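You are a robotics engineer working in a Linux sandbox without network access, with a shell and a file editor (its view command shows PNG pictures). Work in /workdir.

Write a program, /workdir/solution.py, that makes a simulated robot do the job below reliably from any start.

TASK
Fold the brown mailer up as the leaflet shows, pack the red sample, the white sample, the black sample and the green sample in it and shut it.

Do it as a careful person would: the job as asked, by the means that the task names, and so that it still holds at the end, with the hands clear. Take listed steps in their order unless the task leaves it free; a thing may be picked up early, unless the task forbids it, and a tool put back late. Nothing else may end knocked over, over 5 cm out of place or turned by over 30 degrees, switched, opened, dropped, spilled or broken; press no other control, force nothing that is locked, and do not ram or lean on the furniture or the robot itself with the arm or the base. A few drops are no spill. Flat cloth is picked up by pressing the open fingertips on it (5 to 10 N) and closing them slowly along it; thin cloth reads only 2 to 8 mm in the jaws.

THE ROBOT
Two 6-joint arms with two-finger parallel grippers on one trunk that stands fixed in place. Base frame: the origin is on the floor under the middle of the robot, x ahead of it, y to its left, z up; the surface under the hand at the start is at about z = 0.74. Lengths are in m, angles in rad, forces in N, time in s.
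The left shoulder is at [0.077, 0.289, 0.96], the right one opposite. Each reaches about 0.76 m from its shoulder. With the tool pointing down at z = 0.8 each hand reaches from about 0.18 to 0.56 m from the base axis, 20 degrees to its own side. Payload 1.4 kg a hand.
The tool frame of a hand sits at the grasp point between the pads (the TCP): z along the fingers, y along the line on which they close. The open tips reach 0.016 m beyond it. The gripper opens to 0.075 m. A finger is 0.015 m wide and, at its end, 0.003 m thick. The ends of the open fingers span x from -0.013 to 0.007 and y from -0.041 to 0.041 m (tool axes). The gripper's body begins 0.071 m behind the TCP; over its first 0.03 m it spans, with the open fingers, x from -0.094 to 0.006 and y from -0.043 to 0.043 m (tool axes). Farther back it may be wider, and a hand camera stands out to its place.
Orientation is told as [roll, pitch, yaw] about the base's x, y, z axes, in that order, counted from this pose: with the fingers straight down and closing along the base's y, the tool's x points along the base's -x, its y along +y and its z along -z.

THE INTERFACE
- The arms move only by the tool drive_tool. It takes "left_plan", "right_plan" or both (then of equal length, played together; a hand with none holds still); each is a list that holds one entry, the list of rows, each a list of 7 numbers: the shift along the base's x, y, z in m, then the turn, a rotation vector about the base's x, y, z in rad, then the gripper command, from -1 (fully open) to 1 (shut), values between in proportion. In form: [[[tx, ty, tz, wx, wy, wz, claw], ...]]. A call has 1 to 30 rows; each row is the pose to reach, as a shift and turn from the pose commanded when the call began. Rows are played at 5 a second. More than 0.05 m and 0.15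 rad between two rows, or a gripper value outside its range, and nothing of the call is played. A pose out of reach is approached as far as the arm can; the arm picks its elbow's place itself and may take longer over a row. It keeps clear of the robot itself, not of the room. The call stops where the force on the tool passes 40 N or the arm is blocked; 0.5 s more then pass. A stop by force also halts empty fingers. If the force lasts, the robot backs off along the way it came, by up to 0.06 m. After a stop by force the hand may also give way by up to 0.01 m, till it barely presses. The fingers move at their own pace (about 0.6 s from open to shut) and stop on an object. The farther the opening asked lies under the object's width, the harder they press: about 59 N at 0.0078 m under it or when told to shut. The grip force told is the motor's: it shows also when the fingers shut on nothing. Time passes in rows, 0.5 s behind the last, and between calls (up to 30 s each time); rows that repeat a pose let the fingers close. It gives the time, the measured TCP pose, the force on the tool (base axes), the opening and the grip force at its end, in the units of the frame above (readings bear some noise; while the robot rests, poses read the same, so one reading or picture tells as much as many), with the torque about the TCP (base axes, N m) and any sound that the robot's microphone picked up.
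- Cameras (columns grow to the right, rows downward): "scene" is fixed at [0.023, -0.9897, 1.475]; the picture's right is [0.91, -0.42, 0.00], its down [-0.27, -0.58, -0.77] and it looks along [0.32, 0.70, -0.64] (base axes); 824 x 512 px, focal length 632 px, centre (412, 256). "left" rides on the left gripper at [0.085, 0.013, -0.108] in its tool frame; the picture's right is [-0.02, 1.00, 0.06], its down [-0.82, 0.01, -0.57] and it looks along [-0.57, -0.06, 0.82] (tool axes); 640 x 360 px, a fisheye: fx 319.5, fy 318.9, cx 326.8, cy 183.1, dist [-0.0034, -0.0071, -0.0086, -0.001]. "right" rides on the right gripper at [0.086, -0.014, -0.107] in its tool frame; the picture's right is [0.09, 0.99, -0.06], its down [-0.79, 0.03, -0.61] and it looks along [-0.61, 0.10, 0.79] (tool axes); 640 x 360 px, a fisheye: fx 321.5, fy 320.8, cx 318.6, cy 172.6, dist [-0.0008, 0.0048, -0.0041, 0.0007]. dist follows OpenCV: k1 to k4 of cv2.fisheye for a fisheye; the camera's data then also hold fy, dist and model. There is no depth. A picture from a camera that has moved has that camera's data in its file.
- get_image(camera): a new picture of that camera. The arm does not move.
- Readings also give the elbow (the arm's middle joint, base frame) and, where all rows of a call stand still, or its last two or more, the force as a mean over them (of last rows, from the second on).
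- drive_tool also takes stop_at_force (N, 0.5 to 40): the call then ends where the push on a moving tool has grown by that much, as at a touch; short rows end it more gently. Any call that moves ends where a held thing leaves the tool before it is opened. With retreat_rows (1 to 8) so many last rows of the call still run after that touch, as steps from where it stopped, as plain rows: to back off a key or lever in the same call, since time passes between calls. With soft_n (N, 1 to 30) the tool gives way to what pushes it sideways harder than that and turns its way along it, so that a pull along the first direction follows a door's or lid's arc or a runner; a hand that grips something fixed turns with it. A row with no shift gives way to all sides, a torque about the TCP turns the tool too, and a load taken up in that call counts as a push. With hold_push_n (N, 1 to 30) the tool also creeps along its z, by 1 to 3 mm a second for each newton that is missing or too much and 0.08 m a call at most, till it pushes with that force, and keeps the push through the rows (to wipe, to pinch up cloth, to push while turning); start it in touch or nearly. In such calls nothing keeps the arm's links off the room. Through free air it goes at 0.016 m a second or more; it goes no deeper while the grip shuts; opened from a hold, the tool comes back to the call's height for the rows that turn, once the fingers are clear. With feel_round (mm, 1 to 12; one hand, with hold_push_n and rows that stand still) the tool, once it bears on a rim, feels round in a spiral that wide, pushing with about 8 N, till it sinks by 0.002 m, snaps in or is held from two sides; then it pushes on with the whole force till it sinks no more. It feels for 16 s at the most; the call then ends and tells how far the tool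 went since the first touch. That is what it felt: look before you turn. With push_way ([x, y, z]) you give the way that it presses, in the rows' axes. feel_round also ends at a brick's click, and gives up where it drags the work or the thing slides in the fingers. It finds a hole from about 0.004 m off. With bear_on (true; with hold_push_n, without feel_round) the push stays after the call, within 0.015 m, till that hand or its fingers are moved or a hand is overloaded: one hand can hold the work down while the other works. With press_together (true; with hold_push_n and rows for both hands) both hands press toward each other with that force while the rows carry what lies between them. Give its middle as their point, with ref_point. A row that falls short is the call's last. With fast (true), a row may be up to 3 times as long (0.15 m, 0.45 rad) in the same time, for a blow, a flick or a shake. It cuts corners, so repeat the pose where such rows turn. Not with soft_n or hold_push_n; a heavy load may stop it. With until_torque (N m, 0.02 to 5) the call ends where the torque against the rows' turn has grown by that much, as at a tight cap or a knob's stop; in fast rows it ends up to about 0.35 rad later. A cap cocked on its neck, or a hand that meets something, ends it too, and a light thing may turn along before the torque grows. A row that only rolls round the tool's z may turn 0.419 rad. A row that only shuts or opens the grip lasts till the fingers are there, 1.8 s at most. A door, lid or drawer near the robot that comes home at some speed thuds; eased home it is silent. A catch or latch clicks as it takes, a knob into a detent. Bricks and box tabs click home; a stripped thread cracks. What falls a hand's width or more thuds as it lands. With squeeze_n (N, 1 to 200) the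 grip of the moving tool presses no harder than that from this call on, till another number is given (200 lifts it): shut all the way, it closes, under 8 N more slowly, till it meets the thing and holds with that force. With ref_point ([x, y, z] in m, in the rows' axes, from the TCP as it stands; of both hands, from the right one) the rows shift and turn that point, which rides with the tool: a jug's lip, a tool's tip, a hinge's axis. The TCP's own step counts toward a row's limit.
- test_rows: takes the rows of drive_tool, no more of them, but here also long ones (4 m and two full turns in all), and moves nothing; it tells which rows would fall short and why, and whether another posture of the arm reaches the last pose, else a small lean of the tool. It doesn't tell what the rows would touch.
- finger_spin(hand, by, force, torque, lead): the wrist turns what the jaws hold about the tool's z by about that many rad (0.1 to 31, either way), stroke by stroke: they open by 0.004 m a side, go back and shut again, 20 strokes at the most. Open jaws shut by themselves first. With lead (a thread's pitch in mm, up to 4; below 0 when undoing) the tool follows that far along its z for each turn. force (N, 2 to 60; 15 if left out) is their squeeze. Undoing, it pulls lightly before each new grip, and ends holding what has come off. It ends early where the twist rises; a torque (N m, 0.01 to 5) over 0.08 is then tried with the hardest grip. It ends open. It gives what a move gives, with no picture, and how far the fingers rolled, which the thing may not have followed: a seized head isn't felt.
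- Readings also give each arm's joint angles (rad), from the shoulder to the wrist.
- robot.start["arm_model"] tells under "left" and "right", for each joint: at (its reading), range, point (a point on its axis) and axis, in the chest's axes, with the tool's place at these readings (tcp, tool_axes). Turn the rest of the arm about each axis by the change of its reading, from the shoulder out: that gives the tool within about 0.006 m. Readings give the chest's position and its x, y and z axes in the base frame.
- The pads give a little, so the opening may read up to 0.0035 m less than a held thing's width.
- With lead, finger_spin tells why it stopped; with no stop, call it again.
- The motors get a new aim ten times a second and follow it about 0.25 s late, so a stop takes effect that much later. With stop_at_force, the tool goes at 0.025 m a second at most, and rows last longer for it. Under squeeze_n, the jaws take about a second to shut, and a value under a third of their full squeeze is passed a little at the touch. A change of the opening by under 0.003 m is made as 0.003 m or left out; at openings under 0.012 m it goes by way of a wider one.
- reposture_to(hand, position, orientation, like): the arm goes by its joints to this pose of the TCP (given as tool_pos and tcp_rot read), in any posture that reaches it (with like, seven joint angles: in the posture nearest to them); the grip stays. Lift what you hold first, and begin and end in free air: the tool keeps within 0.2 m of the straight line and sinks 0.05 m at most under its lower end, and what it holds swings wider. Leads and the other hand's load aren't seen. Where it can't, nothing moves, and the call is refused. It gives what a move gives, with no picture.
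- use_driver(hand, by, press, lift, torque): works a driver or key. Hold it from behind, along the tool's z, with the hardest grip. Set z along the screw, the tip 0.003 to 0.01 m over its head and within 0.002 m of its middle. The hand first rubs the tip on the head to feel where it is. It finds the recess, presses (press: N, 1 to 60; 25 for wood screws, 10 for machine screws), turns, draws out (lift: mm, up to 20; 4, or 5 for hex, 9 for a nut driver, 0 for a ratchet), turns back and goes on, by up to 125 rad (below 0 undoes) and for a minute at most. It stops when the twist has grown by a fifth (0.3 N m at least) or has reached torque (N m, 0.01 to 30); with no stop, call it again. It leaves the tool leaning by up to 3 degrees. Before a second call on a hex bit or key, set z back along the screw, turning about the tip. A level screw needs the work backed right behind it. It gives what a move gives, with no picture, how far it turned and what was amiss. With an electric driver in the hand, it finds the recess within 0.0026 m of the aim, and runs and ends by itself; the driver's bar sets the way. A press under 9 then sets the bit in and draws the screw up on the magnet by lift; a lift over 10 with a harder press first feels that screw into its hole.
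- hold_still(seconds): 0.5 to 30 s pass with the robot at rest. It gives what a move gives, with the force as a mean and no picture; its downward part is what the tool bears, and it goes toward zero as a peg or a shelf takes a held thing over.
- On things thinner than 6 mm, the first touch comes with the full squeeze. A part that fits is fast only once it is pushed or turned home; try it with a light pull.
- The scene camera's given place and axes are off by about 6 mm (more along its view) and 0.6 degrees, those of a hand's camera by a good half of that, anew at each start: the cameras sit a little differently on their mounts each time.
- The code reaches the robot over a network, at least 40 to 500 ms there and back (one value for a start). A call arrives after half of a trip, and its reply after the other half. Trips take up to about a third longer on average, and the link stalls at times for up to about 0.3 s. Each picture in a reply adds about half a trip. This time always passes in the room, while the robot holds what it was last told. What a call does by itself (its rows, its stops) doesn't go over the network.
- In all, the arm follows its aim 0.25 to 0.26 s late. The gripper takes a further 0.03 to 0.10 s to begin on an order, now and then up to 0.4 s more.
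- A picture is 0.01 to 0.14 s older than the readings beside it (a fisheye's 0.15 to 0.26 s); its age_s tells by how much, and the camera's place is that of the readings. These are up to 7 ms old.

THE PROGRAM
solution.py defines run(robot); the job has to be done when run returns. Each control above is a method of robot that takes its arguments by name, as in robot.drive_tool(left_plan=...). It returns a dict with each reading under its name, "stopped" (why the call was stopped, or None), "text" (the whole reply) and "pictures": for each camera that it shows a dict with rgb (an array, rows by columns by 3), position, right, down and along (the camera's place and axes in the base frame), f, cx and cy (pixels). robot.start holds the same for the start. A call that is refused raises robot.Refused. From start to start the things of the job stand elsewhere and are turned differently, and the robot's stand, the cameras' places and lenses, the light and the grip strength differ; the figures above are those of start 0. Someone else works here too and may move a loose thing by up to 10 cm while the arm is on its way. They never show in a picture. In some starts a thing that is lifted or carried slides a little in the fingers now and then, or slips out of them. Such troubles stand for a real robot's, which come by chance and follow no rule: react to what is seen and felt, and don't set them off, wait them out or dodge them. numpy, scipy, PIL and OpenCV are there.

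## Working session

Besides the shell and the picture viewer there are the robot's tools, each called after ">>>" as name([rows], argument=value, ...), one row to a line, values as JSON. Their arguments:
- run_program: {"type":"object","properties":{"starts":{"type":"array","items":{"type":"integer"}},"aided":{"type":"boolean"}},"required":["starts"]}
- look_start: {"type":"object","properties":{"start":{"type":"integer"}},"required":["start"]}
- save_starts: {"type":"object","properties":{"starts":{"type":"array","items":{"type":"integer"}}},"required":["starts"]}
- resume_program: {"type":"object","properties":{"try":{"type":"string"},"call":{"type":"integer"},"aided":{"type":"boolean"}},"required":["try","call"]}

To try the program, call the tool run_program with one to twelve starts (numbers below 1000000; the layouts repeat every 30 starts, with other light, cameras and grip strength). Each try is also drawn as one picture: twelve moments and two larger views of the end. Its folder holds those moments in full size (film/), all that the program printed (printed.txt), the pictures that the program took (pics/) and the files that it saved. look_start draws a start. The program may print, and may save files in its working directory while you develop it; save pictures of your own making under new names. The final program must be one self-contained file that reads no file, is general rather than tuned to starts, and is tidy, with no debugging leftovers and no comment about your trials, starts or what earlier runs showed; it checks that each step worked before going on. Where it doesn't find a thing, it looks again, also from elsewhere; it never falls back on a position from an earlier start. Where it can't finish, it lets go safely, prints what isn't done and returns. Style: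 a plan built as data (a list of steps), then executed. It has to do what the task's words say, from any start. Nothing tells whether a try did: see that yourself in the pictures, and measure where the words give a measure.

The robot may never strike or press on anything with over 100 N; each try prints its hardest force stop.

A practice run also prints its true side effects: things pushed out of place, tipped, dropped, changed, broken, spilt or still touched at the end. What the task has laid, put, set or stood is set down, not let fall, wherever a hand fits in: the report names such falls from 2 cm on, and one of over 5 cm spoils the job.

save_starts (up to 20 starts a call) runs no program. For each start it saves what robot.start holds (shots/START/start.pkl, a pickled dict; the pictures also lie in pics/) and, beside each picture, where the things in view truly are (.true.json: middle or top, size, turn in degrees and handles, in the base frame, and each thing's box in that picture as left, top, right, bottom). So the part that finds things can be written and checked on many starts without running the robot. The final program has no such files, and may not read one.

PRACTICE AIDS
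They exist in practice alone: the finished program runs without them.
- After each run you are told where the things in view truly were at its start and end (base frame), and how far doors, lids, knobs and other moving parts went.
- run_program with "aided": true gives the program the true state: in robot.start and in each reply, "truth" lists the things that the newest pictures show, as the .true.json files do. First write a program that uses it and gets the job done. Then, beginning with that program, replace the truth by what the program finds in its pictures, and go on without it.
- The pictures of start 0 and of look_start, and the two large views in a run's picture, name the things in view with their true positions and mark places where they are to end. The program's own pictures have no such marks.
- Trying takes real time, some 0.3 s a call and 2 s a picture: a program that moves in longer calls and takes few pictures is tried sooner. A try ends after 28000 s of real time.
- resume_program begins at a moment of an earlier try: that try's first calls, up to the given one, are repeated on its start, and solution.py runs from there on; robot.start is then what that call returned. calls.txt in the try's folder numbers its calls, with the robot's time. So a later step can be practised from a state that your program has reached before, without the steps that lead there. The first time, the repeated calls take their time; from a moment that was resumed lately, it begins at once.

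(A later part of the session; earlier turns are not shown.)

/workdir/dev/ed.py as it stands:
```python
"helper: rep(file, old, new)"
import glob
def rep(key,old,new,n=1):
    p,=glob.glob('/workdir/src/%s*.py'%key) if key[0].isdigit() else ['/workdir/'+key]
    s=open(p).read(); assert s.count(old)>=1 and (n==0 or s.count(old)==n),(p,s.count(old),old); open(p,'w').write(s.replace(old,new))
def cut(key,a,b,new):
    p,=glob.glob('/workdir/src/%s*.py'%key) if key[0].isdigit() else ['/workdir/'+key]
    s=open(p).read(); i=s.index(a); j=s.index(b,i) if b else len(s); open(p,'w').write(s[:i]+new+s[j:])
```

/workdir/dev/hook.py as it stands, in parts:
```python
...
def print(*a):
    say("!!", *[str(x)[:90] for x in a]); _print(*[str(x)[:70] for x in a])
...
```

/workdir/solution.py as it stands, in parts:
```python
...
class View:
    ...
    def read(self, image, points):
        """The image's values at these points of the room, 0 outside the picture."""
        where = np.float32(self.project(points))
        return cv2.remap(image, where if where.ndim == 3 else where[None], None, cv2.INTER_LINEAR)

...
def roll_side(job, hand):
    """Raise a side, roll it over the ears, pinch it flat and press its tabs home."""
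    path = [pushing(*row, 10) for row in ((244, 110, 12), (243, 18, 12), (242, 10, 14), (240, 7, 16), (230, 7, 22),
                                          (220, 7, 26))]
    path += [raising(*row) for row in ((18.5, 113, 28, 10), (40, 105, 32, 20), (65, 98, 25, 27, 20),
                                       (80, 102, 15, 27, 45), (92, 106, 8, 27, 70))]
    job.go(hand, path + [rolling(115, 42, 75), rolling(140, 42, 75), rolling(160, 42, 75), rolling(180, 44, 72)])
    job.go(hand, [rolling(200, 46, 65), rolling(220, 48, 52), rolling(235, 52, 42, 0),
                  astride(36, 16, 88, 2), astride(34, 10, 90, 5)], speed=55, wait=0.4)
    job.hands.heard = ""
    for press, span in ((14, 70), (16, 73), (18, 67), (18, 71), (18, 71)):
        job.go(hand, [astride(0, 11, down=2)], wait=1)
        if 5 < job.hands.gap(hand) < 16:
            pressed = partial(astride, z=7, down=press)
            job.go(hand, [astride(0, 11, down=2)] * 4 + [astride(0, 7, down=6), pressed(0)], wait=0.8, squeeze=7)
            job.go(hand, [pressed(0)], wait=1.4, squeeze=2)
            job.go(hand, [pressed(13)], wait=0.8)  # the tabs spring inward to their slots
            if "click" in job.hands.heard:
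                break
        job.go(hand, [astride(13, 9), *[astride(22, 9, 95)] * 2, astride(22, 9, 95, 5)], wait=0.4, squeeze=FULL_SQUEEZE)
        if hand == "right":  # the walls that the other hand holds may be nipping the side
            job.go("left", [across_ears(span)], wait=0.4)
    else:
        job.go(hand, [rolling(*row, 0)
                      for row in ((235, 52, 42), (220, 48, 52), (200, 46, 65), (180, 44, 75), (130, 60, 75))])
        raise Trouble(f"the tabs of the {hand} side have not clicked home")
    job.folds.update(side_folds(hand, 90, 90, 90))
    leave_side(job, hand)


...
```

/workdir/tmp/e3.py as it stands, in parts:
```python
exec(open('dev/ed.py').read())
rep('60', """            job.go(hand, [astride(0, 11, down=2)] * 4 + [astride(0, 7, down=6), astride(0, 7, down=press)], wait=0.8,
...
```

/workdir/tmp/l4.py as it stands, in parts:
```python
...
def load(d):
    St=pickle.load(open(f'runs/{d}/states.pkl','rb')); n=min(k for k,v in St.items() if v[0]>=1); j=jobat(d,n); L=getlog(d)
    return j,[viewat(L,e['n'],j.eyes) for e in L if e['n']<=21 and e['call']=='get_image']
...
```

```bash
cd /workdir && cat > tmp/c11.py <<'EOF'
import sys,glob,os,pickle,numpy as np
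for r in sys.argv[1:]:
  for d in sorted(glob.glob(f'/workdir/runs/{r}_*')):
    if not os.path.exists(d+'/log.pkl'): continue
    L=pickle.load(open(d+'/log.pkl','rb')); TT={}; seq={'right':[],'left':[]}
    for e in L:
        for t in e.get('truth',[]): TT[t['name']]=t
        if e.get('where')=='roll_side' and 'left_tcp_rot' in e:
            h='right' if e['folds']['right outer']<80 else 'left'
            g=e[h+'_opening']*1e3
            if g<11: seq[h].append('%.0f'%e[h+'_grip_force'])
            elif g<15: seq[h].append('(F%.0f B%.0f T%.0f)'%tuple(TT['brown mailer '+n]['now'] for n in ('front wall','back wall',h+' wall top')))
    print(d.split('/')[-1],'R',' '.join(seq['right']),'| L',' '.join(seq['left']))
EOF
python tmp/c11.py 108 106 105 104
```

```text
108_start181 R 52 8 (F92 B90 T88) | L 44 9 (F90 B89 T90)
108_start182 R 59 10 (F92 B91 T87) | L 59 10 (F90 B89 T90)
108_start183 R 59 10 (F92 B88 T90) | L 58 5 (F88 B89 T90)
108_start184 R 58 10 (F92 B91 T69) 57 10 (F92 B91 T69) 56 10 (F92 B84 T69) 40 41 (F92 B87 T81) | L 50 10 (F89 B89 T90)
108_start185 R 54 9 (F92 B88 T83) | L 54 10 (F90 B89 T90)
108_start186 R 47 9 (F91 B88 T90) | L 46 9 (F90 B89 T90)
108_start187 R 53 9 (F92 B88 T90) | L 53 9 (F89 B88 T90)
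108_start188 R 52 9 (F92 B89 T88) | L 51 9 (F90 B89 T90)
108_start189 R 57 9 (F89 B86 T89) | L 50 9 (F86 B88 T90)
108_start190 R 52 10 (F92 B91 T84) | L 53 10 (F90 B89 T90)
108_start191 R 42 8 (F92 B87 T90) | L 53 10 (F90 B89 T89)
108_start192 R 50 8 (F91 B88 T90) | L 50 9 (F89 B89 T90)
106_start166 R 54 9 (F92 B91 T69) 53 8 (F92 B88 T84) | L 53 9 (F89 B89 T90)
105_start153 R  | L 
104_start166 R  | L 
```

```bash
cd /workdir && python - <<'EOF'
exec(open('dev/ed.py').read())
rep('60','((14, 70), (16, 73), (18, 67), (18, 71), (18, 71))','((14, 70), (16, 73), (18, 67), (18, 71), (18, 62), (18, 57), (18, 62))')
EOF
dev/build final; diff tmp/solution_112.py solution.py
```

```text
866c866
<             need("force" in stopped and any(norm(row[hand].wrench[:3]) > 3 for row in rows[:5]), stopped)
---
>             need("force" in stopped and any(norm(row[hand].wrench[:3]) > 1.4 for row in rows[:5]), stopped)
1555c1555
<     for press, span in ((14, 70), (16, 73), (18, 67), (18, 71), (18, 71)):
---
>     for press, span in ((14, 70), (16, 73), (18, 67), (18, 71), (18, 62), (18, 57), (18, 62)):
```

>>> run_program(starts=[205,206,207,208,209,210,211,212,213,214,215,216])

```text
start 205: the program ran to its end; ended at 749 s after 360 calls; force stops 0; side effects: none; picture: runs/117_start205/film.png
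truly, at the start (base frame, m): brown mailer middle [0.404, 0.026, 0.739], turned -59.0 degrees; red sample middle [0.368, -0.313, 0.747], turned -40.0 degrees; brown mailer inside top [0.407, 0.029, 0.741], turned -59.0 degrees; white sample middle [0.414, 0.471, 0.747], turned -147.0 degrees; black sample middle [0.499, 0.374, 0.747], turned -89.0 degrees; green sample middle [0.516, -0.257, 0.747], turned 64.0 degrees; brown mailer left wall top middle [0.315, 0.171, 0.739], turned to 0.0 degrees (shut 90.0, open 0.0); brown mailer left outer wall middle [0.333, 0.142, 0.739], turned to 0.0 degrees (shut 90.0, open 0.0); brown mailer left inner wall middle [0.297, 0.201, 0.739], turned to 0.0 degrees (shut 90.0, open 0.0); brown mailer left back ear middle [0.417, 0.185, 0.739], turned to 0.0 degrees (shut 90.0, open 0.0); brown mailer left front ear middle [0.256, 0.087, 0.739], turned to -0.0 degrees (shut 90.0, open 0.0); brown mailer left lid wing middle [0.506, 0.224, 0.739], turned to 0.0 degrees (shut 90.0, open 0.0); brown mailer front wall middle [0.322, -0.023, 0.739], turned to 0.0 degrees (shut 90.0, open 0.0); brown mailer back wall middle [0.485, 0.076, 0.739], turned to -0.0 degrees (shut 90.0, open 0.0); brown mailer right front ear middle [0.39, -0.132, 0.739], turned to -0.0 degrees (shut 90.0, open 0.0); brown mailer lid middle [0.565, 0.125, 0.739], turned to -0.0 degrees (shut 90.0, open 0.0)
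truly, at the end (base frame, m): brown mailer right wall top middle [0.38, -0.098, 0.803], turned to 88.7 degrees (shut 90.0, open 0.0); brown mailer left wall top middle [0.38, 0.102, 0.803], turned to 88.7 degrees (shut 90.0, open 0.0); brown mailer right lid wing middle [0.379, -0.089, 0.777], turned to 92.1 degrees (shut 90.0, open 0.0); brown mailer left lid wing middle [0.38, 0.093, 0.777], turned to 91.5 degrees (shut 90.0, open 0.0); brown mailer right outer wall middle [0.38, -0.102, 0.771], turned to 89.6 degrees (shut 90.0, open 0.0); brown mailer right inner wall middle [0.38, -0.094, 0.772], turned to 90.6 degrees (shut 90.0, open 0.0); brown mailer left outer wall middle [0.38, 0.106, 0.771], turned to 89.6 degrees (shut 90.0, open 0.0); brown mailer left inner wall middle [0.38, 0.098, 0.772], turned to 90.7 degrees (shut 90.0, open 0.0); brown mailer lid middle [0.38, 0.002, 0.8], turned to 90.9 degrees (shut 90.0, open 0.0); brown mailer front wall middle [0.315, 0.002, 0.771], turned to 89.2 degrees (shut 90.0, open 0.0); brown mailer tuck flap middle [0.318, 0.002, 0.77], turned to 88.7 degrees (shut 90.0, open 0.0); brown mailer back wall middle [0.443, 0.002, 0.771], turned to 91.2 degrees (shut 90.0, open 0.0); glue bottle middle [0.34, -0.52, 0.825], turned -147.0 degrees
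truly, parts that move: brown mailer left wall top turns from 90 (shut) to 0 (open) degrees: 0 at the start, 0 to 97.9 on the way, 88.7 at the end; brown mailer left outer wall turns from 90 (shut) to 0 (open) degrees: 0 at the start, 0 to 90.3 on the way, 89.6 at the end; brown mailer left inner wall turns from 90 (shut) to 0 (open) degrees: 0 at the start, 0 to 108.8 on the way, 90.7 at the end; brown mailer left back ear turns from 90 (shut) to 0 (open) degrees: 0 at the start, 0 to 90.4 on the way, 89.6 at the end; brown mailer left front ear turns from 90 (shut) to 0 (open) degrees: -0 at the start, -0 to 93.8 on the way, 89.6 at the end; brown mailer left lid wing turns from 90 (shut) to 0 (open) degrees: 0 at the start, 0 to 172 on the way, 91.5 at the end; brown mailer front wall turns from 90 (shut) to 0 (open) degrees: 0 at the start, 0 to 91.7 on the way, 89.2 at the end; brown mailer back wall turns from 90 (shut) to 0 (open) degrees: -0 at the start, -0 to 91.2 on the way, 91.2 at the end
pack the white sample: the white sample is not in the fingers
The mailer is folded, packed and shut.

start 206: the program ran to its end; ended at 771 s after 317 calls; force stops 0; side effects: none; picture: runs/117_start206/film.png
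truly, at the start (base frame, m): brown mailer middle [0.41, 0.069, 0.738], turned -92.0 degrees; red sample middle [0.392, 0.388, 0.745], turned 0.0 degrees; brown mailer inside top [0.414, 0.069, 0.739], turned -92.0 degrees; white sample middle [0.592, 0.298, 0.745], turned -43.0 degrees; black sample middle [0.585, -0.261, 0.745], turned -169.0 degrees; green sample middle [0.493, -0.345, 0.745], turned 89.0 degrees; brown mailer left front ear middle [0.321, 0.201, 0.738], turned to -0.0 degrees (shut 90.0, open 0.0); brown mailer front wall middle [0.315, 0.073, 0.738], turned to 0.0 degrees (shut 90.0, open 0.0); brown mailer right front ear middle [0.311, -0.056, 0.738], turned to -0.0 degrees (shut 90.0, open 0.0); brown mailer right inner wall middle [0.403, -0.135, 0.738], turned to 0.0 degrees (shut 90.0, open 0.0); brown mailer right wall top middle [0.404, -0.101, 0.738], turned to 0.0 degrees (shut 90.0, open 0.0); brown mailer right outer wall middle [0.405, -0.066, 0.738], turned to 0.0 degrees (shut 90.0, open 0.0); brown mailer left outer wall middle [0.415, 0.204, 0.738], turned to 0.0 degrees (shut 90.0, open 0.0); brown mailer left wall top middle [0.416, 0.239, 0.738], turned to 0.0 degrees (shut 90.0, open 0.0); brown mailer left inner wall middle [0.418, 0.273, 0.738], turned to 0.0 degrees (shut 90.0, open 0.0); brown mailer right back ear middle [0.5, -0.063, 0.738], turned to 0.0 degrees (shut 90.0, open 0.0)
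truly, at the end (base frame, m): brown mailer left wall top middle [0.383, 0.1, 0.801], turned to 89.7 degrees (shut 90.0, open 0.0); brown mailer right wall top middle [0.385, -0.1, 0.801], turned to 89.0 degrees (shut 90.0, open 0.0); brown mailer left lid wing middle [0.383, 0.091, 0.775], turned to 92.9 degrees (shut 90.0, open 0.0); brown mailer right lid wing middle [0.385, -0.091, 0.775], turned to 92.5 degrees (shut 90.0, open 0.0); brown mailer left outer wall middle [0.383, 0.104, 0.77], turned to 89.6 degrees (shut 90.0, open 0.0); brown mailer right outer wall middle [0.385, -0.103, 0.77], turned to 89.6 degrees (shut 90.0, open 0.0); brown mailer left inner wall middle [0.383, 0.097, 0.77], turned to 89.6 degrees (shut 90.0, open 0.0); brown mailer right inner wall middle [0.385, -0.096, 0.77], turned to 90.3 degrees (shut 90.0, open 0.0); brown mailer lid middle [0.384, 0.0, 0.799], turned to 91.0 degrees (shut 90.0, open 0.0); brown mailer front wall middle [0.32, 0.0, 0.769], turned to 89.2 degrees (shut 90.0, open 0.0); brown mailer tuck flap middle [0.323, 0.0, 0.768], turned to 88.6 degrees (shut 90.0, open 0.0); brown mailer back wall middle [0.448, 0.001, 0.77], turned to 91.1 degrees (shut 90.0, open 0.0)
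truly, parts that move: brown mailer left front ear turns from 90 (shut) to 0 (open) degrees: -0 at the start, -0 to 92.9 on the way, 89.6 at the end; brown mailer front wall turns from 90 (shut) to 0 (open) degrees: 0 at the start, 0 to 91.6 on the way, 89.2 at the end; brown mailer right front ear turns from 90 (shut) to 0 (open) degrees: -0 at the start, -0 to 90.8 on the way, 89.6 at the end; brown mailer right inner wall turns from 90 (shut) to 0 (open) degrees: 0 at the start, 0 to 110 on the way, 90.3 at the end; brown mailer right wall top turns from 90 (shut) to 0 (open) degrees: 0 at the start, 0 to 97.9 on the way, 89 at the end; brown mailer right outer wall turns from 90 (shut) to 0 (open) degrees: 0 at the start, 0 to 90.3 on the way, 89.6 at the end; brown mailer left outer wall turns from 90 (shut) to 0 (open) degrees: 0 at the start, 0 to 90.4 on the way, 89.6 at the end; brown mailer left wall top turns from 90 (shut) to 0 (open) degrees: 0 at the start, 0 to 98.2 on the way, 89.7 at the end
The mailer is folded, packed and shut.

start 207: the program ran to its end; ended at 862 s after 353 calls; force stops 0; side effects: none; picture: runs/117_start207/film.png
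truly, at the start (base frame, m): brown mailer middle [0.318, 0.076, 0.741], turned -95.0 degrees; red sample middle [0.45, -0.268, 0.749], turned 125.0 degrees; brown mailer inside top [0.322, 0.075, 0.743], turned -95.0 degrees; white sample middle [0.537, -0.25, 0.749], turned 138.0 degrees; black sample middle [0.246, 0.377, 0.749], turned 110.0 degrees; green sample middle [0.59, 0.256, 0.749], turned -99.0 degrees; brown mailer left outer wall middle [0.331, 0.21, 0.741], turned to 0.0 degrees (shut 90.0, open 0.0); brown mailer left wall top middle [0.334, 0.245, 0.741], turned to 0.0 degrees (shut 90.0, open 0.0); brown mailer left back ear middle [0.424, 0.195, 0.741], turned to 0.0 degrees (shut 90.0, open 0.0); brown mailer left inner wall middle [0.337, 0.279, 0.741], turned to 0.0 degrees (shut 90.0, open 0.0); brown mailer left front ear middle [0.236, 0.212, 0.741], turned to -0.0 degrees (shut 90.0, open 0.0); brown mailer back wall middle [0.414, 0.067, 0.741], turned to -0.0 degrees (shut 90.0, open 0.0); brown mailer front wall middle [0.223, 0.084, 0.741], turned to 0.0 degrees (shut 90.0, open 0.0); brown mailer left lid wing middle [0.519, 0.173, 0.741], turned to 0.0 degrees (shut 90.0, open 0.0); brown mailer lid middle [0.507, 0.058, 0.741], turned to -0.0 degrees (shut 90.0, open 0.0); brown mailer right outer wall middle [0.306, -0.059, 0.741], turned to 0.0 degrees (shut 90.0, open 0.0)
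truly, at the end (base frame, m): brown mailer left wall top middle [0.381, 0.101, 0.804], turned to 88.8 degrees (shut 90.0, open 0.0); brown mailer right wall top middle [0.383, -0.1, 0.804], turned to 87.7 degrees (shut 90.0, open 0.0); brown mailer left lid wing middle [0.381, 0.092, 0.778], turned to 92.4 degrees (shut 90.0, open 0.0); brown mailer right lid wing middle [0.383, -0.091, 0.778], turned to 92.4 degrees (shut 90.0, open 0.0); brown mailer left outer wall middle [0.381, 0.104, 0.773], turned to 89.6 degrees (shut 90.0, open 0.0); brown mailer left inner wall middle [0.381, 0.097, 0.773], turned to 90.6 degrees (shut 90.0, open 0.0); brown mailer right outer wall middle [0.383, -0.103, 0.773], turned to 89.6 degrees (shut 90.0, open 0.0); brown mailer right inner wall middle [0.383, -0.096, 0.773], turned to 91.6 degrees (shut 90.0, open 0.0); brown mailer lid middle [0.382, 0.001, 0.802], turned to 90.9 degrees (shut 90.0, open 0.0); brown mailer front wall middle [0.318, 0.0, 0.772], turned to 89.2 degrees (shut 90.0, open 0.0); brown mailer tuck flap middle [0.321, 0.0, 0.771], turned to 88.7 degrees (shut 90.0, open 0.0); brown mailer back wall middle [0.445, 0.001, 0.773], turned to 91.2 degrees (shut 90.0, open 0.0)
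truly, parts that move: brown mailer left outer wall turns from 90 (shut) to 0 (open) degrees: 0 at the start, 0 to 90.4 on the way, 89.6 at the end; brown mailer left wall top turns from 90 (shut) to 0 (open) degrees: 0 at the start, 0 to 98 on the way, 88.8 at the end; brown mailer left back ear turns from 90 (shut) to 0 (open) degrees: 0 at the start, 0 to 91.5 on the way, 89.6 at the end; brown mailer left inner wall turns from 90 (shut) to 0 (open) degrees: 0 at the start, 0 to 106.8 on the way, 90.6 at the end; brown mailer left front ear turns from 90 (shut) to 0 (open) degrees: -0 at the start, -0 to 93.7 on the way, 89.6 at the end; brown mailer back wall turns from 90 (shut) to 0 (open) degrees: -0 at the start, -0 to 91.2 on the way, 91.2 at the end; brown mailer front wall turns from 90 (shut) to 0 (open) degrees: 0 at the start, 0 to 92 on the way, 89.2 at the end; brown mailer left lid wing turns from 90 (shut) to 0 (open) degrees: 0 at the start, 0 to 172 on the way, 92.4 at the end
The mailer is folded, packed and shut.

start 208: the program ran to its end; ended at 862 s after 402 calls; force stops 0; side effects: none; picture: runs/117_start208/film.png
truly, at the start (base frame, m): brown mailer middle [0.426, 0.133, 0.745], turned -63.0 degrees; red sample middle [0.328, -0.205, 0.752], turned 43.0 degrees; brown mailer inside top [0.43, 0.134, 0.746], turned -63.0 degrees; white sample middle [0.324, 0.448, 0.752], turned 8.0 degrees; black sample middle [0.508, 0.382, 0.752], turned -175.0 degrees; green sample middle [0.461, -0.163, 0.752], turned 118.0 degrees; brown mailer front wall middle [0.342, 0.089, 0.745], turned to 0.0 degrees (shut 90.0, open 0.0); brown mailer right front ear middle [0.401, -0.025, 0.745], turned to -0.0 degrees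 (shut 90.0, open 0.0); brown mailer left wall top middle [0.349, 0.284, 0.745], turned to 0.0 degrees (shut 90.0, open 0.0); brown mailer left front ear middle [0.284, 0.204, 0.745], turned to -0.0 degrees (shut 90.0, open 0.0); brown mailer left inner wall middle [0.333, 0.314, 0.745], turned to 0.0 degrees (shut 90.0, open 0.0); brown mailer left outer wall middle [0.365, 0.253, 0.745], turned to 0.0 degrees (shut 90.0, open 0.0); brown mailer right outer wall middle [0.488, 0.012, 0.745], turned to 0.0 degrees (shut 90.0, open 0.0); brown mailer right wall top middle [0.504, -0.019, 0.745], turned to 0.0 degrees (shut 90.0, open 0.0); brown mailer left back ear middle [0.452, 0.29, 0.745], turned to 0.0 degrees (shut 90.0, open 0.0); brown mailer right inner wall middle [0.519, -0.049, 0.745], turned to 0.0 degrees (shut 90.0, open 0.0)
truly, at the end (base frame, m): brown mailer right wall top middle [0.387, -0.1, 0.808], turned to 86.9 degrees (shut 90.0, open 0.0); brown mailer left wall top middle [0.385, 0.101, 0.808], turned to 88.7 degrees (shut 90.0, open 0.0); brown mailer right lid wing middle [0.386, -0.091, 0.782], turned to 91.4 degrees (shut 90.0, open 0.0); brown mailer left lid wing middle [0.385, 0.092, 0.782], turned to 91.6 degrees (shut 90.0, open 0.0); brown mailer right outer wall middle [0.387, -0.103, 0.777], turned to 89.6 degrees (shut 90.0, open 0.0); brown mailer right inner wall middle [0.387, -0.096, 0.777], turned to 92.4 degrees (shut 90.0, open 0.0); brown mailer left outer wall middle [0.385, 0.104, 0.777], turned to 89.6 degrees (shut 90.0, open 0.0); brown mailer left inner wall middle [0.385, 0.097, 0.777], turned to 90.6 degrees (shut 90.0, open 0.0); brown mailer lid middle [0.386, 0.001, 0.806], turned to 91.0 degrees (shut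 90.0, open 0.0); brown mailer front wall middle [0.321, 0.0, 0.776], turned to 89.2 degrees (shut 90.0, open 0.0); brown mailer tuck flap middle [0.324, 0.0, 0.775], turned to 88.6 degrees (shut 90.0, open 0.0); brown mailer back wall middle [0.449, 0.001, 0.777], turned to 91.2 degrees (shut 90.0, open 0.0); leaflet middle [0.704, -0.318, 0.876], turned -89.0 degrees
truly, parts that move: brown mailer front wall turns from 90 (shut) to 0 (open) degrees: 0 at the start, 0 to 92.1 on the way, 89.2 at the end; brown mailer right front ear turns from 90 (shut) to 0 (open) degrees: -0 at the start, -0 to 90.7 on the way, 89.6 at the end; brown mailer left wall top turns from 90 (shut) to 0 (open) degrees: 0 at the start, 0 to 94.7 on the way, 88.7 at the end; brown mailer left front ear turns from 90 (shut) to 0 (open) degrees: -0 at the start, -0 to 95.9 on the way, 89.6 at the end; brown mailer left inner wall turns from 90 (shut) to 0 (open) degrees: 0 at the start, 0 to 108.3 on the way, 90.6 at the end; brown mailer left outer wall turns from 90 (shut) to 0 (open) degrees: 0 at the start, 0 to 90.4 on the way, 89.6 at the end; brown mailer right outer wall turns from 90 (shut) to 0 (open) degrees: 0 at the start, 0 to 90.2 on the way, 89.6 at the end; brown mailer right wall top turns from 90 (shut) to 0 (open) degrees: 0 at the start, -0.1 to 98.1 on the way, 86.9 at the end
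move samples out of the way: the red sample is not in the fingers
The mailer is folded, packed and shut.

start 209: the program ran to its end; ended at 795 s after 357 calls; force stops 0; side effects: none; picture: runs/117_start209/film.png
truly, at the start (base frame, m): brown mailer middle [0.364, -0.054, 0.741], turned -109.0 degrees; red sample middle [0.36, 0.29, 0.748], turned -40.0 degrees; brown mailer inside top [0.368, -0.055, 0.742], turned -109.0 degrees; white sample middle [0.448, -0.325, 0.748], turned 101.0 degrees; black sample middle [0.307, -0.392, 0.748], turned 29.0 degrees; green sample middle [0.46, 0.297, 0.748], turned -121.0 degrees; brown mailer right outer wall middle [0.321, -0.182, 0.741], turned to 0.0 degrees (shut 90.0, open 0.0); brown mailer right wall top middle [0.31, -0.215, 0.741], turned to 0.0 degrees (shut 90.0, open 0.0); brown mailer right back ear middle [0.413, -0.206, 0.741], turned to 0.0 degrees (shut 90.0, open 0.0); brown mailer right inner wall middle [0.299, -0.248, 0.741], turned to 0.0 degrees (shut 90.0, open 0.0); brown mailer right front ear middle [0.234, -0.146, 0.741], turned to -0.0 degrees (shut 90.0, open 0.0); brown mailer back wall middle [0.455, -0.085, 0.741], turned to -0.0 degrees (shut 90.0, open 0.0); brown mailer right lid wing middle [0.508, -0.225, 0.741], turned to 0.0 degrees (shut 90.0, open 0.0); brown mailer front wall middle [0.274, -0.024, 0.741], turned to 0.0 degrees (shut 90.0, open 0.0); brown mailer left front ear middle [0.316, 0.098, 0.741], turned to -0.0 degrees (shut 90.0, open 0.0); brown mailer lid middle [0.544, -0.115, 0.741], turned to -0.0 degrees (shut 90.0, open 0.0)
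truly, at the end (base frame, m): brown mailer left wall top middle [0.378, 0.102, 0.804], turned to 90.0 degrees (shut 90.0, open 0.0); brown mailer right wall top middle [0.376, -0.098, 0.804], turned to 88.3 degrees (shut 90.0, open 0.0); brown mailer left lid wing middle [0.378, 0.093, 0.778], turned to 92.1 degrees (shut 90.0, open 0.0); brown mailer right lid wing middle [0.376, -0.089, 0.778], turned to 91.7 degrees (shut 90.0, open 0.0); brown mailer left outer wall middle [0.378, 0.106, 0.773], turned to 89.6 degrees (shut 90.0, open 0.0); brown mailer left inner wall middle [0.378, 0.099, 0.773], turned to 89.3 degrees (shut 90.0, open 0.0); brown mailer right outer wall middle [0.376, -0.101, 0.773], turned to 89.6 degrees (shut 90.0, open 0.0); brown mailer right inner wall middle [0.376, -0.094, 0.773], turned to 91.1 degrees (shut 90.0, open 0.0); brown mailer lid middle [0.377, 0.002, 0.802], turned to 90.9 degrees (shut 90.0, open 0.0); brown mailer front wall middle [0.313, 0.003, 0.772], turned to 89.2 degrees (shut 90.0, open 0.0); brown mailer tuck flap middle [0.316, 0.003, 0.771], turned to 88.7 degrees (shut 90.0, open 0.0); brown mailer back wall middle [0.44, 0.002, 0.773], turned to 91.2 degrees (shut 90.0, open 0.0); glue bottle middle [0.331, 0.497, 0.827], turned -178.0 degrees; wood stain tin middle [0.479, 0.472, 0.798], turned 174.0 degrees
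truly, parts that move: brown mailer right outer wall turns from 90 (shut) to 0 (open) degrees: 0 at the start, 0 to 90.4 on the way, 89.6 at the end; brown mailer right wall top turns from 90 (shut) to 0 (open) degrees: 0 at the start, 0 to 97.6 on the way, 88.3 at the end; brown mailer right back ear turns from 90 (shut) to 0 (open) degrees: 0 at the start, 0 to 90.7 on the way, 89.6 at the end; brown mailer right inner wall turns from 90 (shut) to 0 (open) degrees: 0 at the start, 0 to 110.1 on the way, 91.1 at the end; brown mailer right front ear turns from 90 (shut) to 0 (open) degrees: -0 at the start, -0 to 90.6 on the way, 89.6 at the end; brown mailer back wall turns from 90 (shut) to 0 (open) degrees: -0 at the start, -0 to 91.2 on the way, 91.2 at the end; brown mailer right lid wing turns from 90 (shut) to 0 (open) degrees: 0 at the start, 0 to 172 on the way, 91.7 at the end; brown mailer front wall turns from 90 (shut) to 0 (open) degrees: 0 at the start, 0 to 92 on the way, 89.2 at the end
move samples out of the way: the green sample is not in the fingers
The mailer is folded, packed and shut.

start 210: the program ran to its end; ended at 741 s after 359 calls; force stops 0; side effects: none; picture: runs/117_start210/film.png
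truly, at the start (base frame, m): brown mailer middle [0.319, -0.069, 0.741], turned -80.0 degrees; red sample middle [0.303, 0.297, 0.748], turned 163.0 degrees; brown mailer inside top [0.323, -0.068, 0.742], turned -80.0 degrees; white sample middle [0.22, -0.31, 0.748], turned 16.0 degrees; black sample middle [0.499, 0.313, 0.748], turned -75.0 degrees; green sample middle [0.36, -0.48, 0.748], turned -32.0 degrees; brown mailer left wall top middle [0.29, 0.098, 0.741], turned to 0.0 degrees (shut 90.0, open 0.0); brown mailer left inner wall middle [0.285, 0.132, 0.741], turned to 0.0 degrees (shut 90.0, open 0.0); brown mailer left outer wall middle [0.296, 0.064, 0.741], turned to 0.0 degrees (shut 90.0, open 0.0); brown mailer left back ear middle [0.39, 0.073, 0.741], turned to 0.0 degrees (shut 90.0, open 0.0); brown mailer left front ear middle [0.204, 0.042, 0.741], turned to -0.0 degrees (shut 90.0, open 0.0); brown mailer right front ear middle [0.247, -0.212, 0.741], turned to -0.0 degrees (shut 90.0, open 0.0); brown mailer right outer wall middle [0.341, -0.202, 0.741], turned to 0.0 degrees (shut 90.0, open 0.0); brown mailer left lid wing middle [0.487, 0.077, 0.741], turned to 0.0 degrees (shut 90.0, open 0.0); brown mailer right wall top middle [0.347, -0.237, 0.741], turned to 0.0 degrees (shut 90.0, open 0.0); brown mailer back wall middle [0.413, -0.053, 0.741], turned to -0.0 degrees (shut 90.0, open 0.0)
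truly, at the end (base frame, m): brown mailer left wall top middle [0.383, 0.115, 0.804], turned to 87.7 degrees (shut 90.0, open 0.0); brown mailer right wall top middle [0.383, -0.086, 0.804], turned to 90.0 degrees (shut 90.0, open 0.0); brown mailer left lid wing middle [0.383, 0.106, 0.778], turned to 91.7 degrees (shut 90.0, open 0.0); brown mailer right lid wing middle [0.383, -0.077, 0.778], turned to 91.7 degrees (shut 90.0, open 0.0); brown mailer left outer wall middle [0.383, 0.118, 0.773], turned to 89.6 degrees (shut 90.0, open 0.0); brown mailer left inner wall middle [0.383, 0.111, 0.773], turned to 91.6 degrees (shut 90.0, open 0.0); brown mailer right outer wall middle [0.383, -0.089, 0.773], turned to 89.6 degrees (shut 90.0, open 0.0); brown mailer right inner wall middle [0.383, -0.082, 0.773], turned to 89.4 degrees (shut 90.0, open 0.0); brown mailer lid middle [0.383, 0.015, 0.802], turned to 90.9 degrees (shut 90.0, open 0.0); brown mailer front wall middle [0.319, 0.015, 0.772], turned to 89.2 degrees (shut 90.0, open 0.0); brown mailer tuck flap middle [0.322, 0.015, 0.771], turned to 88.7 degrees (shut 90.0, open 0.0); brown mailer back wall middle [0.447, 0.015, 0.773], turned to 91.2 degrees (shut 90.0, open 0.0); glue bottle middle [0.429, 0.478, 0.827], turned 98.0 degrees
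truly, parts that move: brown mailer left wall top turns from 90 (shut) to 0 (open) degrees: 0 at the start, 0 to 98.1 on the way, 87.7 at the end; brown mailer left inner wall turns from 90 (shut) to 0 (open) degrees: 0 at the start, 0 to 107.9 on the way, 91.6 at the end; brown mailer left outer wall turns from 90 (shut) to 0 (open) degrees: 0 at the start, 0 to 90.4 on the way, 89.6 at the end; brown mailer left back ear turns from 90 (shut) to 0 (open) degrees: 0 at the start, 0 to 91.6 on the way, 89.6 at the end; brown mailer left front ear turns from 90 (shut) to 0 (open) degrees: -0 at the start, -0 to 94.9 on the way, 89.6 at the end; brown mailer right front ear turns from 90 (shut) to 0 (open) degrees: -0 at the start, -0 to 91.2 on the way, 89.6 at the end; brown mailer right outer wall turns from 90 (shut) to 0 (open) degrees: 0 at the start, 0 to 90.2 on the way, 89.6 at the end; brown mailer left lid wing turns from 90 (shut) to 0 (open) degrees: 0 at the start, 0 to 172 on the way, 91.7 at the end
pack the green sample: the green sample is not in the fingers
The mailer is folded, packed and shut.

start 211: the program ran to its end; ended at 905 s after 397 calls; force stops 0; side effects: none; picture: runs/117_start211/film.png
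truly, at the start (base frame, m): brown mailer middle [0.304, 0.044, 0.739], turned -83.0 degrees; red sample middle [0.472, -0.157, 0.746], turned 152.0 degrees; brown mailer inside top [0.308, 0.044, 0.74], turned -83.0 degrees; white sample middle [0.412, -0.257, 0.746], turned 75.0 degrees; black sample middle [0.478, 0.32, 0.746], turned 55.0 degrees; green sample middle [0.326, 0.365, 0.746], turned -145.0 degrees; brown mailer left back ear middle [0.383, 0.182, 0.739], turned to 0.0 degrees (shut 90.0, open 0.0); brown mailer left outer wall middle [0.288, 0.178, 0.739], turned to 0.0 degrees (shut 90.0, open 0.0); brown mailer left wall top middle [0.284, 0.212, 0.739], turned to 0.0 degrees (shut 90.0, open 0.0); brown mailer left inner wall middle [0.28, 0.246, 0.739], turned to 0.0 degrees (shut 90.0, open 0.0); brown mailer left lid wing middle [0.48, 0.181, 0.739], turned to 0.0 degrees (shut 90.0, open 0.0); brown mailer back wall middle [0.399, 0.055, 0.739], turned to -0.0 degrees (shut 90.0, open 0.0); brown mailer left front ear middle [0.195, 0.16, 0.739], turned to -0.0 degrees (shut 90.0, open 0.0); brown mailer lid middle [0.492, 0.066, 0.739], turned to -0.0 degrees (shut 90.0, open 0.0); brown mailer right front ear middle [0.225, -0.095, 0.739], turned to -0.0 degrees (shut 90.0, open 0.0); brown mailer right outer wall middle [0.32, -0.09, 0.739], turned to 0.0 degrees (shut 90.0, open 0.0)
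truly, at the end (base frame, m): brown mailer left wall top middle [0.384, 0.097, 0.802], turned to 88.6 degrees (shut 90.0, open 0.0); brown mailer right wall top middle [0.379, -0.103, 0.802], turned to 90.4 degrees (shut 90.0, open 0.0); brown mailer left lid wing middle [0.384, 0.088, 0.776], turned to 92.0 degrees (shut 90.0, open 0.0); brown mailer left outer wall middle [0.384, 0.101, 0.77], turned to 89.6 degrees (shut 90.0, open 0.0); brown mailer right lid wing middle [0.379, -0.094, 0.776], turned to 91.6 degrees (shut 90.0, open 0.0); brown mailer left inner wall middle [0.384, 0.094, 0.771], turned to 90.7 degrees (shut 90.0, open 0.0); brown mailer right outer wall middle [0.379, -0.106, 0.77], turned to 89.6 degrees (shut 90.0, open 0.0); brown mailer right inner wall middle [0.379, -0.099, 0.771], turned to 89.0 degrees (shut 90.0, open 0.0); brown mailer lid middle [0.382, -0.003, 0.799], turned to 90.9 degrees (shut 90.0, open 0.0); brown mailer front wall middle [0.317, -0.001, 0.77], turned to 89.2 degrees (shut 90.0, open 0.0); brown mailer tuck flap middle [0.32, -0.001, 0.769], turned to 88.7 degrees (shut 90.0, open 0.0); brown mailer back wall middle [0.445, -0.004, 0.77], turned to 91.2 degrees (shut 90.0, open 0.0); leaflet middle [0.681, -0.316, 0.87], turned -88.0 degrees
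truly, parts that move: brown mailer left back ear turns from 90 (shut) to 0 (open) degrees: 0 at the start, 0 to 91.1 on the way, 89.6 at the end; brown mailer left outer wall turns from 90 (shut) to 0 (open) degrees: 0 at the start, 0 to 90.4 on the way, 89.6 at the end; brown mailer left wall top turns from 90 (shut) to 0 (open) degrees: 0 at the start, 0 to 98.5 on the way, 88.6 at the end; brown mailer left inner wall turns from 90 (shut) to 0 (open) degrees: 0 at the start, 0 to 105.2 on the way, 90.7 at the end; brown mailer left lid wing turns from 90 (shut) to 0 (open) degrees: 0 at the start, -0.1 to 172 on the way, 92 at the end; brown mailer back wall turns from 90 (shut) to 0 (open) degrees: -0 at the start, -0 to 91.2 on the way, 91.2 at the end; brown mailer left front ear turns from 90 (shut) to 0 (open) degrees: -0 at the start, -0 to 91.8 on the way, 89.6 at the end; brown mailer lid turns from 90 (shut) to 0 (open) degrees: -0 at the start, -1.4 to 90.9 on the way, 90.9 at the end
fold the right back ear: it does not look done
The mailer is folded, packed and shut.

start 212: the program ran to its end; ended at 806 s after 350 calls; force stops 0; side effects: none; picture: runs/117_start212/film.png
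truly, at the start (base frame, m): brown mailer middle [0.415, 0.1, 0.742], turned -85.0 degrees; red sample middle [0.375, -0.302, 0.75], turned -40.0 degrees; brown mailer inside top [0.419, 0.101, 0.744], turned -85.0 degrees; white sample middle [0.49, -0.236, 0.75], turned -1.0 degrees; black sample middle [0.283, 0.386, 0.75], turned -99.0 degrees; green sample middle [0.414, 0.385, 0.75], turned 59.0 degrees; brown mailer right front ear middle [0.331, -0.035, 0.742], turned to -0.0 degrees (shut 90.0, open 0.0); brown mailer left front ear middle [0.311, 0.221, 0.742], turned to -0.0 degrees (shut 90.0, open 0.0); brown mailer left outer wall middle [0.404, 0.235, 0.742], turned to 0.0 degrees (shut 90.0, open 0.0); brown mailer front wall middle [0.32, 0.093, 0.742], turned to 0.0 degrees (shut 90.0, open 0.0); brown mailer left wall top middle [0.402, 0.27, 0.742], turned to 0.0 degrees (shut 90.0, open 0.0); brown mailer right wall top middle [0.428, -0.069, 0.742], turned to 0.0 degrees (shut 90.0, open 0.0); brown mailer right inner wall middle [0.431, -0.103, 0.742], turned to 0.0 degrees (shut 90.0, open 0.0); brown mailer right outer wall middle [0.426, -0.034, 0.742], turned to 0.0 degrees (shut 90.0, open 0.0); brown mailer left inner wall middle [0.399, 0.304, 0.742], turned to 0.0 degrees (shut 90.0, open 0.0); brown mailer left back ear middle [0.499, 0.236, 0.742], turned to 0.0 degrees (shut 90.0, open 0.0)
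truly, at the end (base frame, m): brown mailer right wall top middle [0.383, -0.103, 0.806], turned to 84.8 degrees (shut 90.0, open 0.0); brown mailer left wall top middle [0.384, 0.098, 0.805], turned to 89.3 degrees (shut 90.0, open 0.0); brown mailer right lid wing middle [0.383, -0.094, 0.78], turned to 91.9 degrees (shut 90.0, open 0.0); brown mailer left lid wing middle [0.384, 0.089, 0.78], turned to 92.6 degrees (shut 90.0, open 0.0); brown mailer right outer wall middle [0.383, -0.106, 0.774], turned to 89.6 degrees (shut 90.0, open 0.0); brown mailer right inner wall middle [0.383, -0.099, 0.775], turned to 94.5 degrees (shut 90.0, open 0.0); brown mailer left outer wall middle [0.384, 0.101, 0.774], turned to 89.6 degrees (shut 90.0, open 0.0); brown mailer left inner wall middle [0.384, 0.094, 0.774], turned to 90.0 degrees (shut 90.0, open 0.0); brown mailer lid middle [0.384, -0.002, 0.803], turned to 90.9 degrees (shut 90.0, open 0.0); brown mailer front wall middle [0.319, -0.002, 0.774], turned to 89.2 degrees (shut 90.0, open 0.0); brown mailer tuck flap middle [0.322, -0.002, 0.773], turned to 88.7 degrees (shut 90.0, open 0.0); brown mailer back wall middle [0.447, -0.003, 0.774], turned to 91.2 degrees (shut 90.0, open 0.0); glue bottle middle [0.551, -0.409, 0.828], turned -95.0 degrees
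truly, parts that move: brown mailer right front ear turns from 90 (shut) to 0 (open) degrees: -0 at the start, -0 to 90.9 on the way, 89.6 at the end; brown mailer left front ear turns from 90 (shut) to 0 (open) degrees: -0 at the start, -0 to 90.7 on the way, 89.6 at the end; brown mailer left outer wall turns from 90 (shut) to 0 (open) degrees: 0 at the start, 0 to 90.4 on the way, 89.6 at the end; brown mailer front wall turns from 90 (shut) to 0 (open) degrees: 0 at the start, 0 to 92.1 on the way, 89.2 at the end; brown mailer left wall top turns from 90 (shut) to 0 (open) degrees: 0 at the start, 0 to 98 on the way, 89.3 at the end; brown mailer right wall top turns from 90 (shut) to 0 (open) degrees: 0 at the start, -0.1 to 86 on the way, 84.8 at the end; brown mailer right inner wall turns from 90 (shut) to 0 (open) degrees: 0 at the start, 0 to 109.8 on the way, 94.5 at the end; brown mailer right outer wall turns from 90 (shut) to 0 (open) degrees: 0 at the start, 0 to 90.4 on the way, 89.6 at the end
The mailer is folded, packed and shut.

start 213: the program ran to its end; ended at 765 s after 319 calls; force stops 0; side effects: none; picture: runs/117_start213/film.png
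truly, at the start (base frame, m): brown mailer middle [0.397, -0.002, 0.733], turned -102.0 degrees; red sample middle [0.539, -0.301, 0.74], turned -39.0 degrees; brown mailer inside top [0.401, -0.002, 0.734], turned -102.0 degrees; white sample middle [0.499, 0.277, 0.74], turned -39.0 degrees; black sample middle [0.399, 0.39, 0.74], turned -125.0 degrees; green sample middle [0.45, -0.414, 0.74], turned 31.0 degrees; brown mailer left front ear middle [0.333, 0.144, 0.733], turned to -0.0 degrees (shut 90.0, open 0.0); brown mailer front wall middle [0.304, 0.019, 0.733], turned to 0.0 degrees (shut 90.0, open 0.0); brown mailer left outer wall middle [0.426, 0.13, 0.733], turned to 0.0 degrees (shut 90.0, open 0.0); brown mailer left wall top middle [0.434, 0.164, 0.733], turned to 0.0 degrees (shut 90.0, open 0.0); brown mailer right front ear middle [0.278, -0.107, 0.733], turned to -0.0 degrees (shut 90.0, open 0.0); brown mailer right outer wall middle [0.369, -0.134, 0.733], turned to 0.0 degrees (shut 90.0, open 0.0); brown mailer left inner wall middle [0.441, 0.198, 0.733], turned to 0.0 degrees (shut 90.0, open 0.0); brown mailer right wall top middle [0.361, -0.168, 0.733], turned to 0.0 degrees (shut 90.0, open 0.0); brown mailer right inner wall middle [0.354, -0.201, 0.733], turned to 0.0 degrees (shut 90.0, open 0.0); brown mailer right back ear middle [0.462, -0.147, 0.733], turned to 0.0 degrees (shut 90.0, open 0.0)
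truly, at the end (base frame, m): brown mailer left wall top middle [0.385, 0.1, 0.796], turned to 89.2 degrees (shut 90.0, open 0.0); brown mailer right wall top middle [0.387, -0.1, 0.796], turned to 88.1 degrees (shut 90.0, open 0.0); brown mailer left lid wing middle [0.385, 0.091, 0.77], turned to 92.7 degrees (shut 90.0, open 0.0); brown mailer right lid wing middle [0.387, -0.091, 0.77], turned to 92.4 degrees (shut 90.0, open 0.0); brown mailer left outer wall middle [0.385, 0.104, 0.765], turned to 89.6 degrees (shut 90.0, open 0.0); brown mailer left inner wall middle [0.385, 0.096, 0.765], turned to 90.1 degrees (shut 90.0, open 0.0); brown mailer right outer wall middle [0.387, -0.103, 0.765], turned to 89.6 degrees (shut 90.0, open 0.0); brown mailer right inner wall middle [0.387, -0.096, 0.765], turned to 91.3 degrees (shut 90.0, open 0.0); brown mailer lid middle [0.386, 0.0, 0.794], turned to 90.9 degrees (shut 90.0, open 0.0); brown mailer front wall middle [0.321, -0.001, 0.764], turned to 89.2 degrees (shut 90.0, open 0.0); brown mailer tuck flap middle [0.324, -0.001, 0.763], turned to 88.7 degrees (shut 90.0, open 0.0); brown mailer back wall middle [0.449, 0.001, 0.765], turned to 91.2 degrees (shut 90.0, open 0.0); white spirit bottle middle [0.291, -0.559, 0.855], turned 115.0 degrees
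truly, parts that move: brown mailer left front ear turns from 90 (shut) to 0 (open) degrees: -0 at the start, -0 to 91.6 on the way, 89.6 at the end; brown mailer front wall turns from 90 (shut) to 0 (open) degrees: 0 at the start, 0 to 92.1 on the way, 89.2 at the end; brown mailer left outer wall turns from 90 (shut) to 0 (open) degrees: 0 at the start, 0 to 90.3 on the way, 89.6 at the end; brown mailer left wall top turns from 90 (shut) to 0 (open) degrees: 0 at the start, 0 to 98 on the way, 89.2 at the end; brown mailer right front ear turns from 90 (shut) to 0 (open) degrees: -0 at the start, -0 to 90.7 on the way, 89.6 at the end; brown mailer right outer wall turns from 90 (shut) to 0 (open) degrees: 0 at the start, 0 to 90.3 on the way, 89.6 at the end; brown mailer left inner wall turns from 90 (shut) to 0 (open) degrees: 0 at the start, 0 to 106.3 on the way, 90.1 at the end; brown mailer right wall top turns from 90 (shut) to 0 (open) degrees: 0 at the start, 0 to 98.2 on the way, 88.1 at the end
The mailer is folded, packed and shut.

start 214: the program ran to its end; ended at 800 s after 360 calls; force stops 0; side effects: none; picture: runs/117_start214/film.png
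truly, at the start (base frame, m): brown mailer middle [0.285, 0.036, 0.732], turned -86.0 degrees; red sample middle [0.247, -0.27, 0.739], turned -11.0 degrees; brown mailer inside top [0.289, 0.037, 0.733], turned -86.0 degrees; white sample middle [0.402, -0.172, 0.739], turned -16.0 degrees; black sample middle [0.559, 0.238, 0.739], turned -161.0 degrees; green sample middle [0.372, 0.416, 0.739], turned -46.0 degrees; brown mailer right outer wall middle [0.293, -0.098, 0.732], turned to 0.0 degrees (shut 90.0, open 0.0); brown mailer left back ear middle [0.371, 0.171, 0.732], turned to 0.0 degrees (shut 90.0, open 0.0); brown mailer right wall top middle [0.295, -0.133, 0.732], turned to 0.0 degrees (shut 90.0, open 0.0); brown mailer right back ear middle [0.387, -0.086, 0.732], turned to 0.0 degrees (shut 90.0, open 0.0); brown mailer left outer wall middle [0.276, 0.171, 0.732], turned to 0.0 degrees (shut 90.0, open 0.0); brown mailer left wall top middle [0.274, 0.206, 0.732], turned to 0.0 degrees (shut 90.0, open 0.0); brown mailer right inner wall middle [0.297, -0.167, 0.732], turned to 0.0 degrees (shut 90.0, open 0.0); brown mailer left inner wall middle [0.272, 0.24, 0.732], turned to 0.0 degrees (shut 90.0, open 0.0); brown mailer right front ear middle [0.199, -0.098, 0.732], turned to -0.0 degrees (shut 90.0, open 0.0); brown mailer left lid wing middle [0.468, 0.164, 0.732], turned to 0.0 degrees (shut 90.0, open 0.0)
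truly, at the end (base frame, m): brown mailer left wall top middle [0.384, 0.096, 0.795], turned to 88.7 degrees (shut 90.0, open 0.0); brown mailer right wall top middle [0.38, -0.104, 0.795], turned to 90.3 degrees (shut 90.0, open 0.0); brown mailer left lid wing middle [0.384, 0.087, 0.769], turned to 91.9 degrees (shut 90.0, open 0.0); brown mailer right lid wing middle [0.38, -0.095, 0.769], turned to 91.7 degrees (shut 90.0, open 0.0); brown mailer left outer wall middle [0.384, 0.1, 0.764], turned to 89.6 degrees (shut 90.0, open 0.0); brown mailer right outer wall middle [0.38, -0.107, 0.764], turned to 89.6 degrees (shut 90.0, open 0.0); brown mailer left inner wall middle [0.384, 0.092, 0.764], turned to 90.6 degrees (shut 90.0, open 0.0); brown mailer right inner wall middle [0.38, -0.1, 0.764], turned to 89.1 degrees (shut 90.0, open 0.0); brown mailer lid middle [0.382, -0.004, 0.793], turned to 90.9 degrees (shut 90.0, open 0.0); brown mailer front wall middle [0.317, -0.003, 0.763], turned to 89.2 degrees (shut 90.0, open 0.0); brown mailer tuck flap middle [0.32, -0.003, 0.762], turned to 88.7 degrees (shut 90.0, open 0.0); brown mailer back wall middle [0.445, -0.005, 0.764], turned to 91.2 degrees (shut 90.0, open 0.0); leaflet middle [0.637, -0.32, 0.863], turned -84.0 degrees
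truly, parts that move: brown mailer right outer wall turns from 90 (shut) to 0 (open) degrees: 0 at the start, 0 to 90.3 on the way, 89.6 at the end; brown mailer left back ear turns from 90 (shut) to 0 (open) degrees: 0 at the start, 0 to 91.3 on the way, 89.6 at the end; brown mailer right wall top turns from 90 (shut) to 0 (open) degrees: 0 at the start, 0 to 98.5 on the way, 90.3 at the end; brown mailer right back ear turns from 90 (shut) to 0 (open) degrees: 0 at the start, 0 to 90.7 on the way, 89.6 at the end; brown mailer left outer wall turns from 90 (shut) to 0 (open) degrees: 0 at the start, 0 to 90.4 on the way, 89.6 at the end; brown mailer left wall top turns from 90 (shut) to 0 (open) degrees: 0 at the start, 0 to 98 on the way, 88.7 at the end; brown mailer right inner wall turns from 90 (shut) to 0 (open) degrees: 0 at the start, 0 to 105.6 on the way, 89.1 at the end; brown mailer left inner wall turns from 90 (shut) to 0 (open) degrees: 0 at the start, 0 to 109.1 on the way, 90.6 at the end
move samples out of the way: the green sample is not where it was seen
The mailer is folded, packed and shut.

start 215: the program ran to its end; ended at 761 s after 378 calls; force stops 0; side effects: none; picture: runs/117_start215/film.png
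truly, at the start (base frame, m): brown mailer middle [0.434, 0.006, 0.748], turned -89.0 degrees; red sample middle [0.486, -0.273, 0.756], turned -174.0 degrees; brown mailer inside top [0.438, 0.006, 0.75], turned -89.0 degrees; white sample middle [0.35, -0.249, 0.756], turned 127.0 degrees; black sample middle [0.426, 0.309, 0.756], turned -63.0 degrees; green sample middle [0.547, 0.349, 0.756], turned 161.0 degrees; brown mailer left front ear middle [0.338, 0.133, 0.748], turned to -0.0 degrees (shut 90.0, open 0.0); brown mailer left wall top middle [0.431, 0.176, 0.748], turned to 0.0 degrees (shut 90.0, open 0.0); brown mailer left inner wall middle [0.431, 0.21, 0.748], turned to 0.0 degrees (shut 90.0, open 0.0); brown mailer left outer wall middle [0.432, 0.141, 0.748], turned to 0.0 degrees (shut 90.0, open 0.0); brown mailer right front ear middle [0.342, -0.124, 0.748], turned to -0.0 degrees (shut 90.0, open 0.0); brown mailer right outer wall middle [0.436, -0.129, 0.748], turned to 0.0 degrees (shut 90.0, open 0.0); brown mailer front wall middle [0.339, 0.005, 0.748], turned to 0.0 degrees (shut 90.0, open 0.0); brown mailer right wall top middle [0.436, -0.164, 0.748], turned to 0.0 degrees (shut 90.0, open 0.0); brown mailer right inner wall middle [0.437, -0.198, 0.748], turned to 0.0 degrees (shut 90.0, open 0.0); brown mailer left back ear middle [0.526, 0.136, 0.748], turned to 0.0 degrees (shut 90.0, open 0.0)
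truly, at the end (base frame, m): brown mailer left wall top middle [0.382, 0.096, 0.811], turned to 89.4 degrees (shut 90.0, open 0.0); brown mailer right wall top middle [0.378, -0.104, 0.812], turned to 88.6 degrees (shut 90.0, open 0.0); brown mailer left lid wing middle [0.382, 0.088, 0.786], turned to 91.4 degrees (shut 90.0, open 0.0); brown mailer right lid wing middle [0.378, -0.095, 0.786], turned to 91.4 degrees (shut 90.0, open 0.0); brown mailer left outer wall middle [0.382, 0.1, 0.78], turned to 89.6 degrees (shut 90.0, open 0.0); brown mailer left inner wall middle [0.382, 0.093, 0.78], turned to 90.0 degrees (shut 90.0, open 0.0); brown mailer right outer wall middle [0.378, -0.107, 0.78], turned to 89.6 degrees (shut 90.0, open 0.0); brown mailer right inner wall middle [0.378, -0.1, 0.781], turned to 90.7 degrees (shut 90.0, open 0.0); brown mailer lid middle [0.38, -0.004, 0.809], turned to 90.9 degrees (shut 90.0, open 0.0); brown mailer front wall middle [0.316, -0.002, 0.78], turned to 89.2 degrees (shut 90.0, open 0.0); brown mailer tuck flap middle [0.319, -0.002, 0.779], turned to 88.7 degrees (shut 90.0, open 0.0); brown mailer back wall middle [0.443, -0.005, 0.78], turned to 91.2 degrees (shut 90.0, open 0.0); white spirit bottle middle [0.42, 0.53, 0.87], turned 30.0 degrees
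truly, parts that move: brown mailer left front ear turns from 90 (shut) to 0 (open) degrees: -0 at the start, -0 to 93.3 on the way, 89.6 at the end; brown mailer left wall top turns from 90 (shut) to 0 (open) degrees: 0 at the start, 0 to 97.9 on the way, 89.4 at the end; brown mailer left inner wall turns from 90 (shut) to 0 (open) degrees: 0 at the start, 0 to 109.6 on the way, 90 at the end; brown mailer left outer wall turns from 90 (shut) to 0 (open) degrees: 0 at the start, 0 to 90.4 on the way, 89.6 at the end; brown mailer right front ear turns from 90 (shut) to 0 (open) degrees: -0 at the start, -0 to 90.6 on the way, 89.6 at the end; brown mailer right outer wall turns from 90 (shut) to 0 (open) degrees: 0 at the start, 0 to 90.3 on the way, 89.6 at the end; brown mailer front wall turns from 90 (shut) to 0 (open) degrees: 0 at the start, 0 to 91.4 on the way, 89.2 at the end; brown mailer right wall top turns from 90 (shut) to 0 (open) degrees: 0 at the start, 0 to 98.1 on the way, 88.6 at the end
pack the black sample: the black sample is not in the fingers
pack the black sample: the black sample is not in the fingers
The mailer is folded, packed and shut.

start 216: the program ran to its end; ended at 889 s after 348 calls; force stops 0; side effects: none; picture: runs/117_start216/film.png
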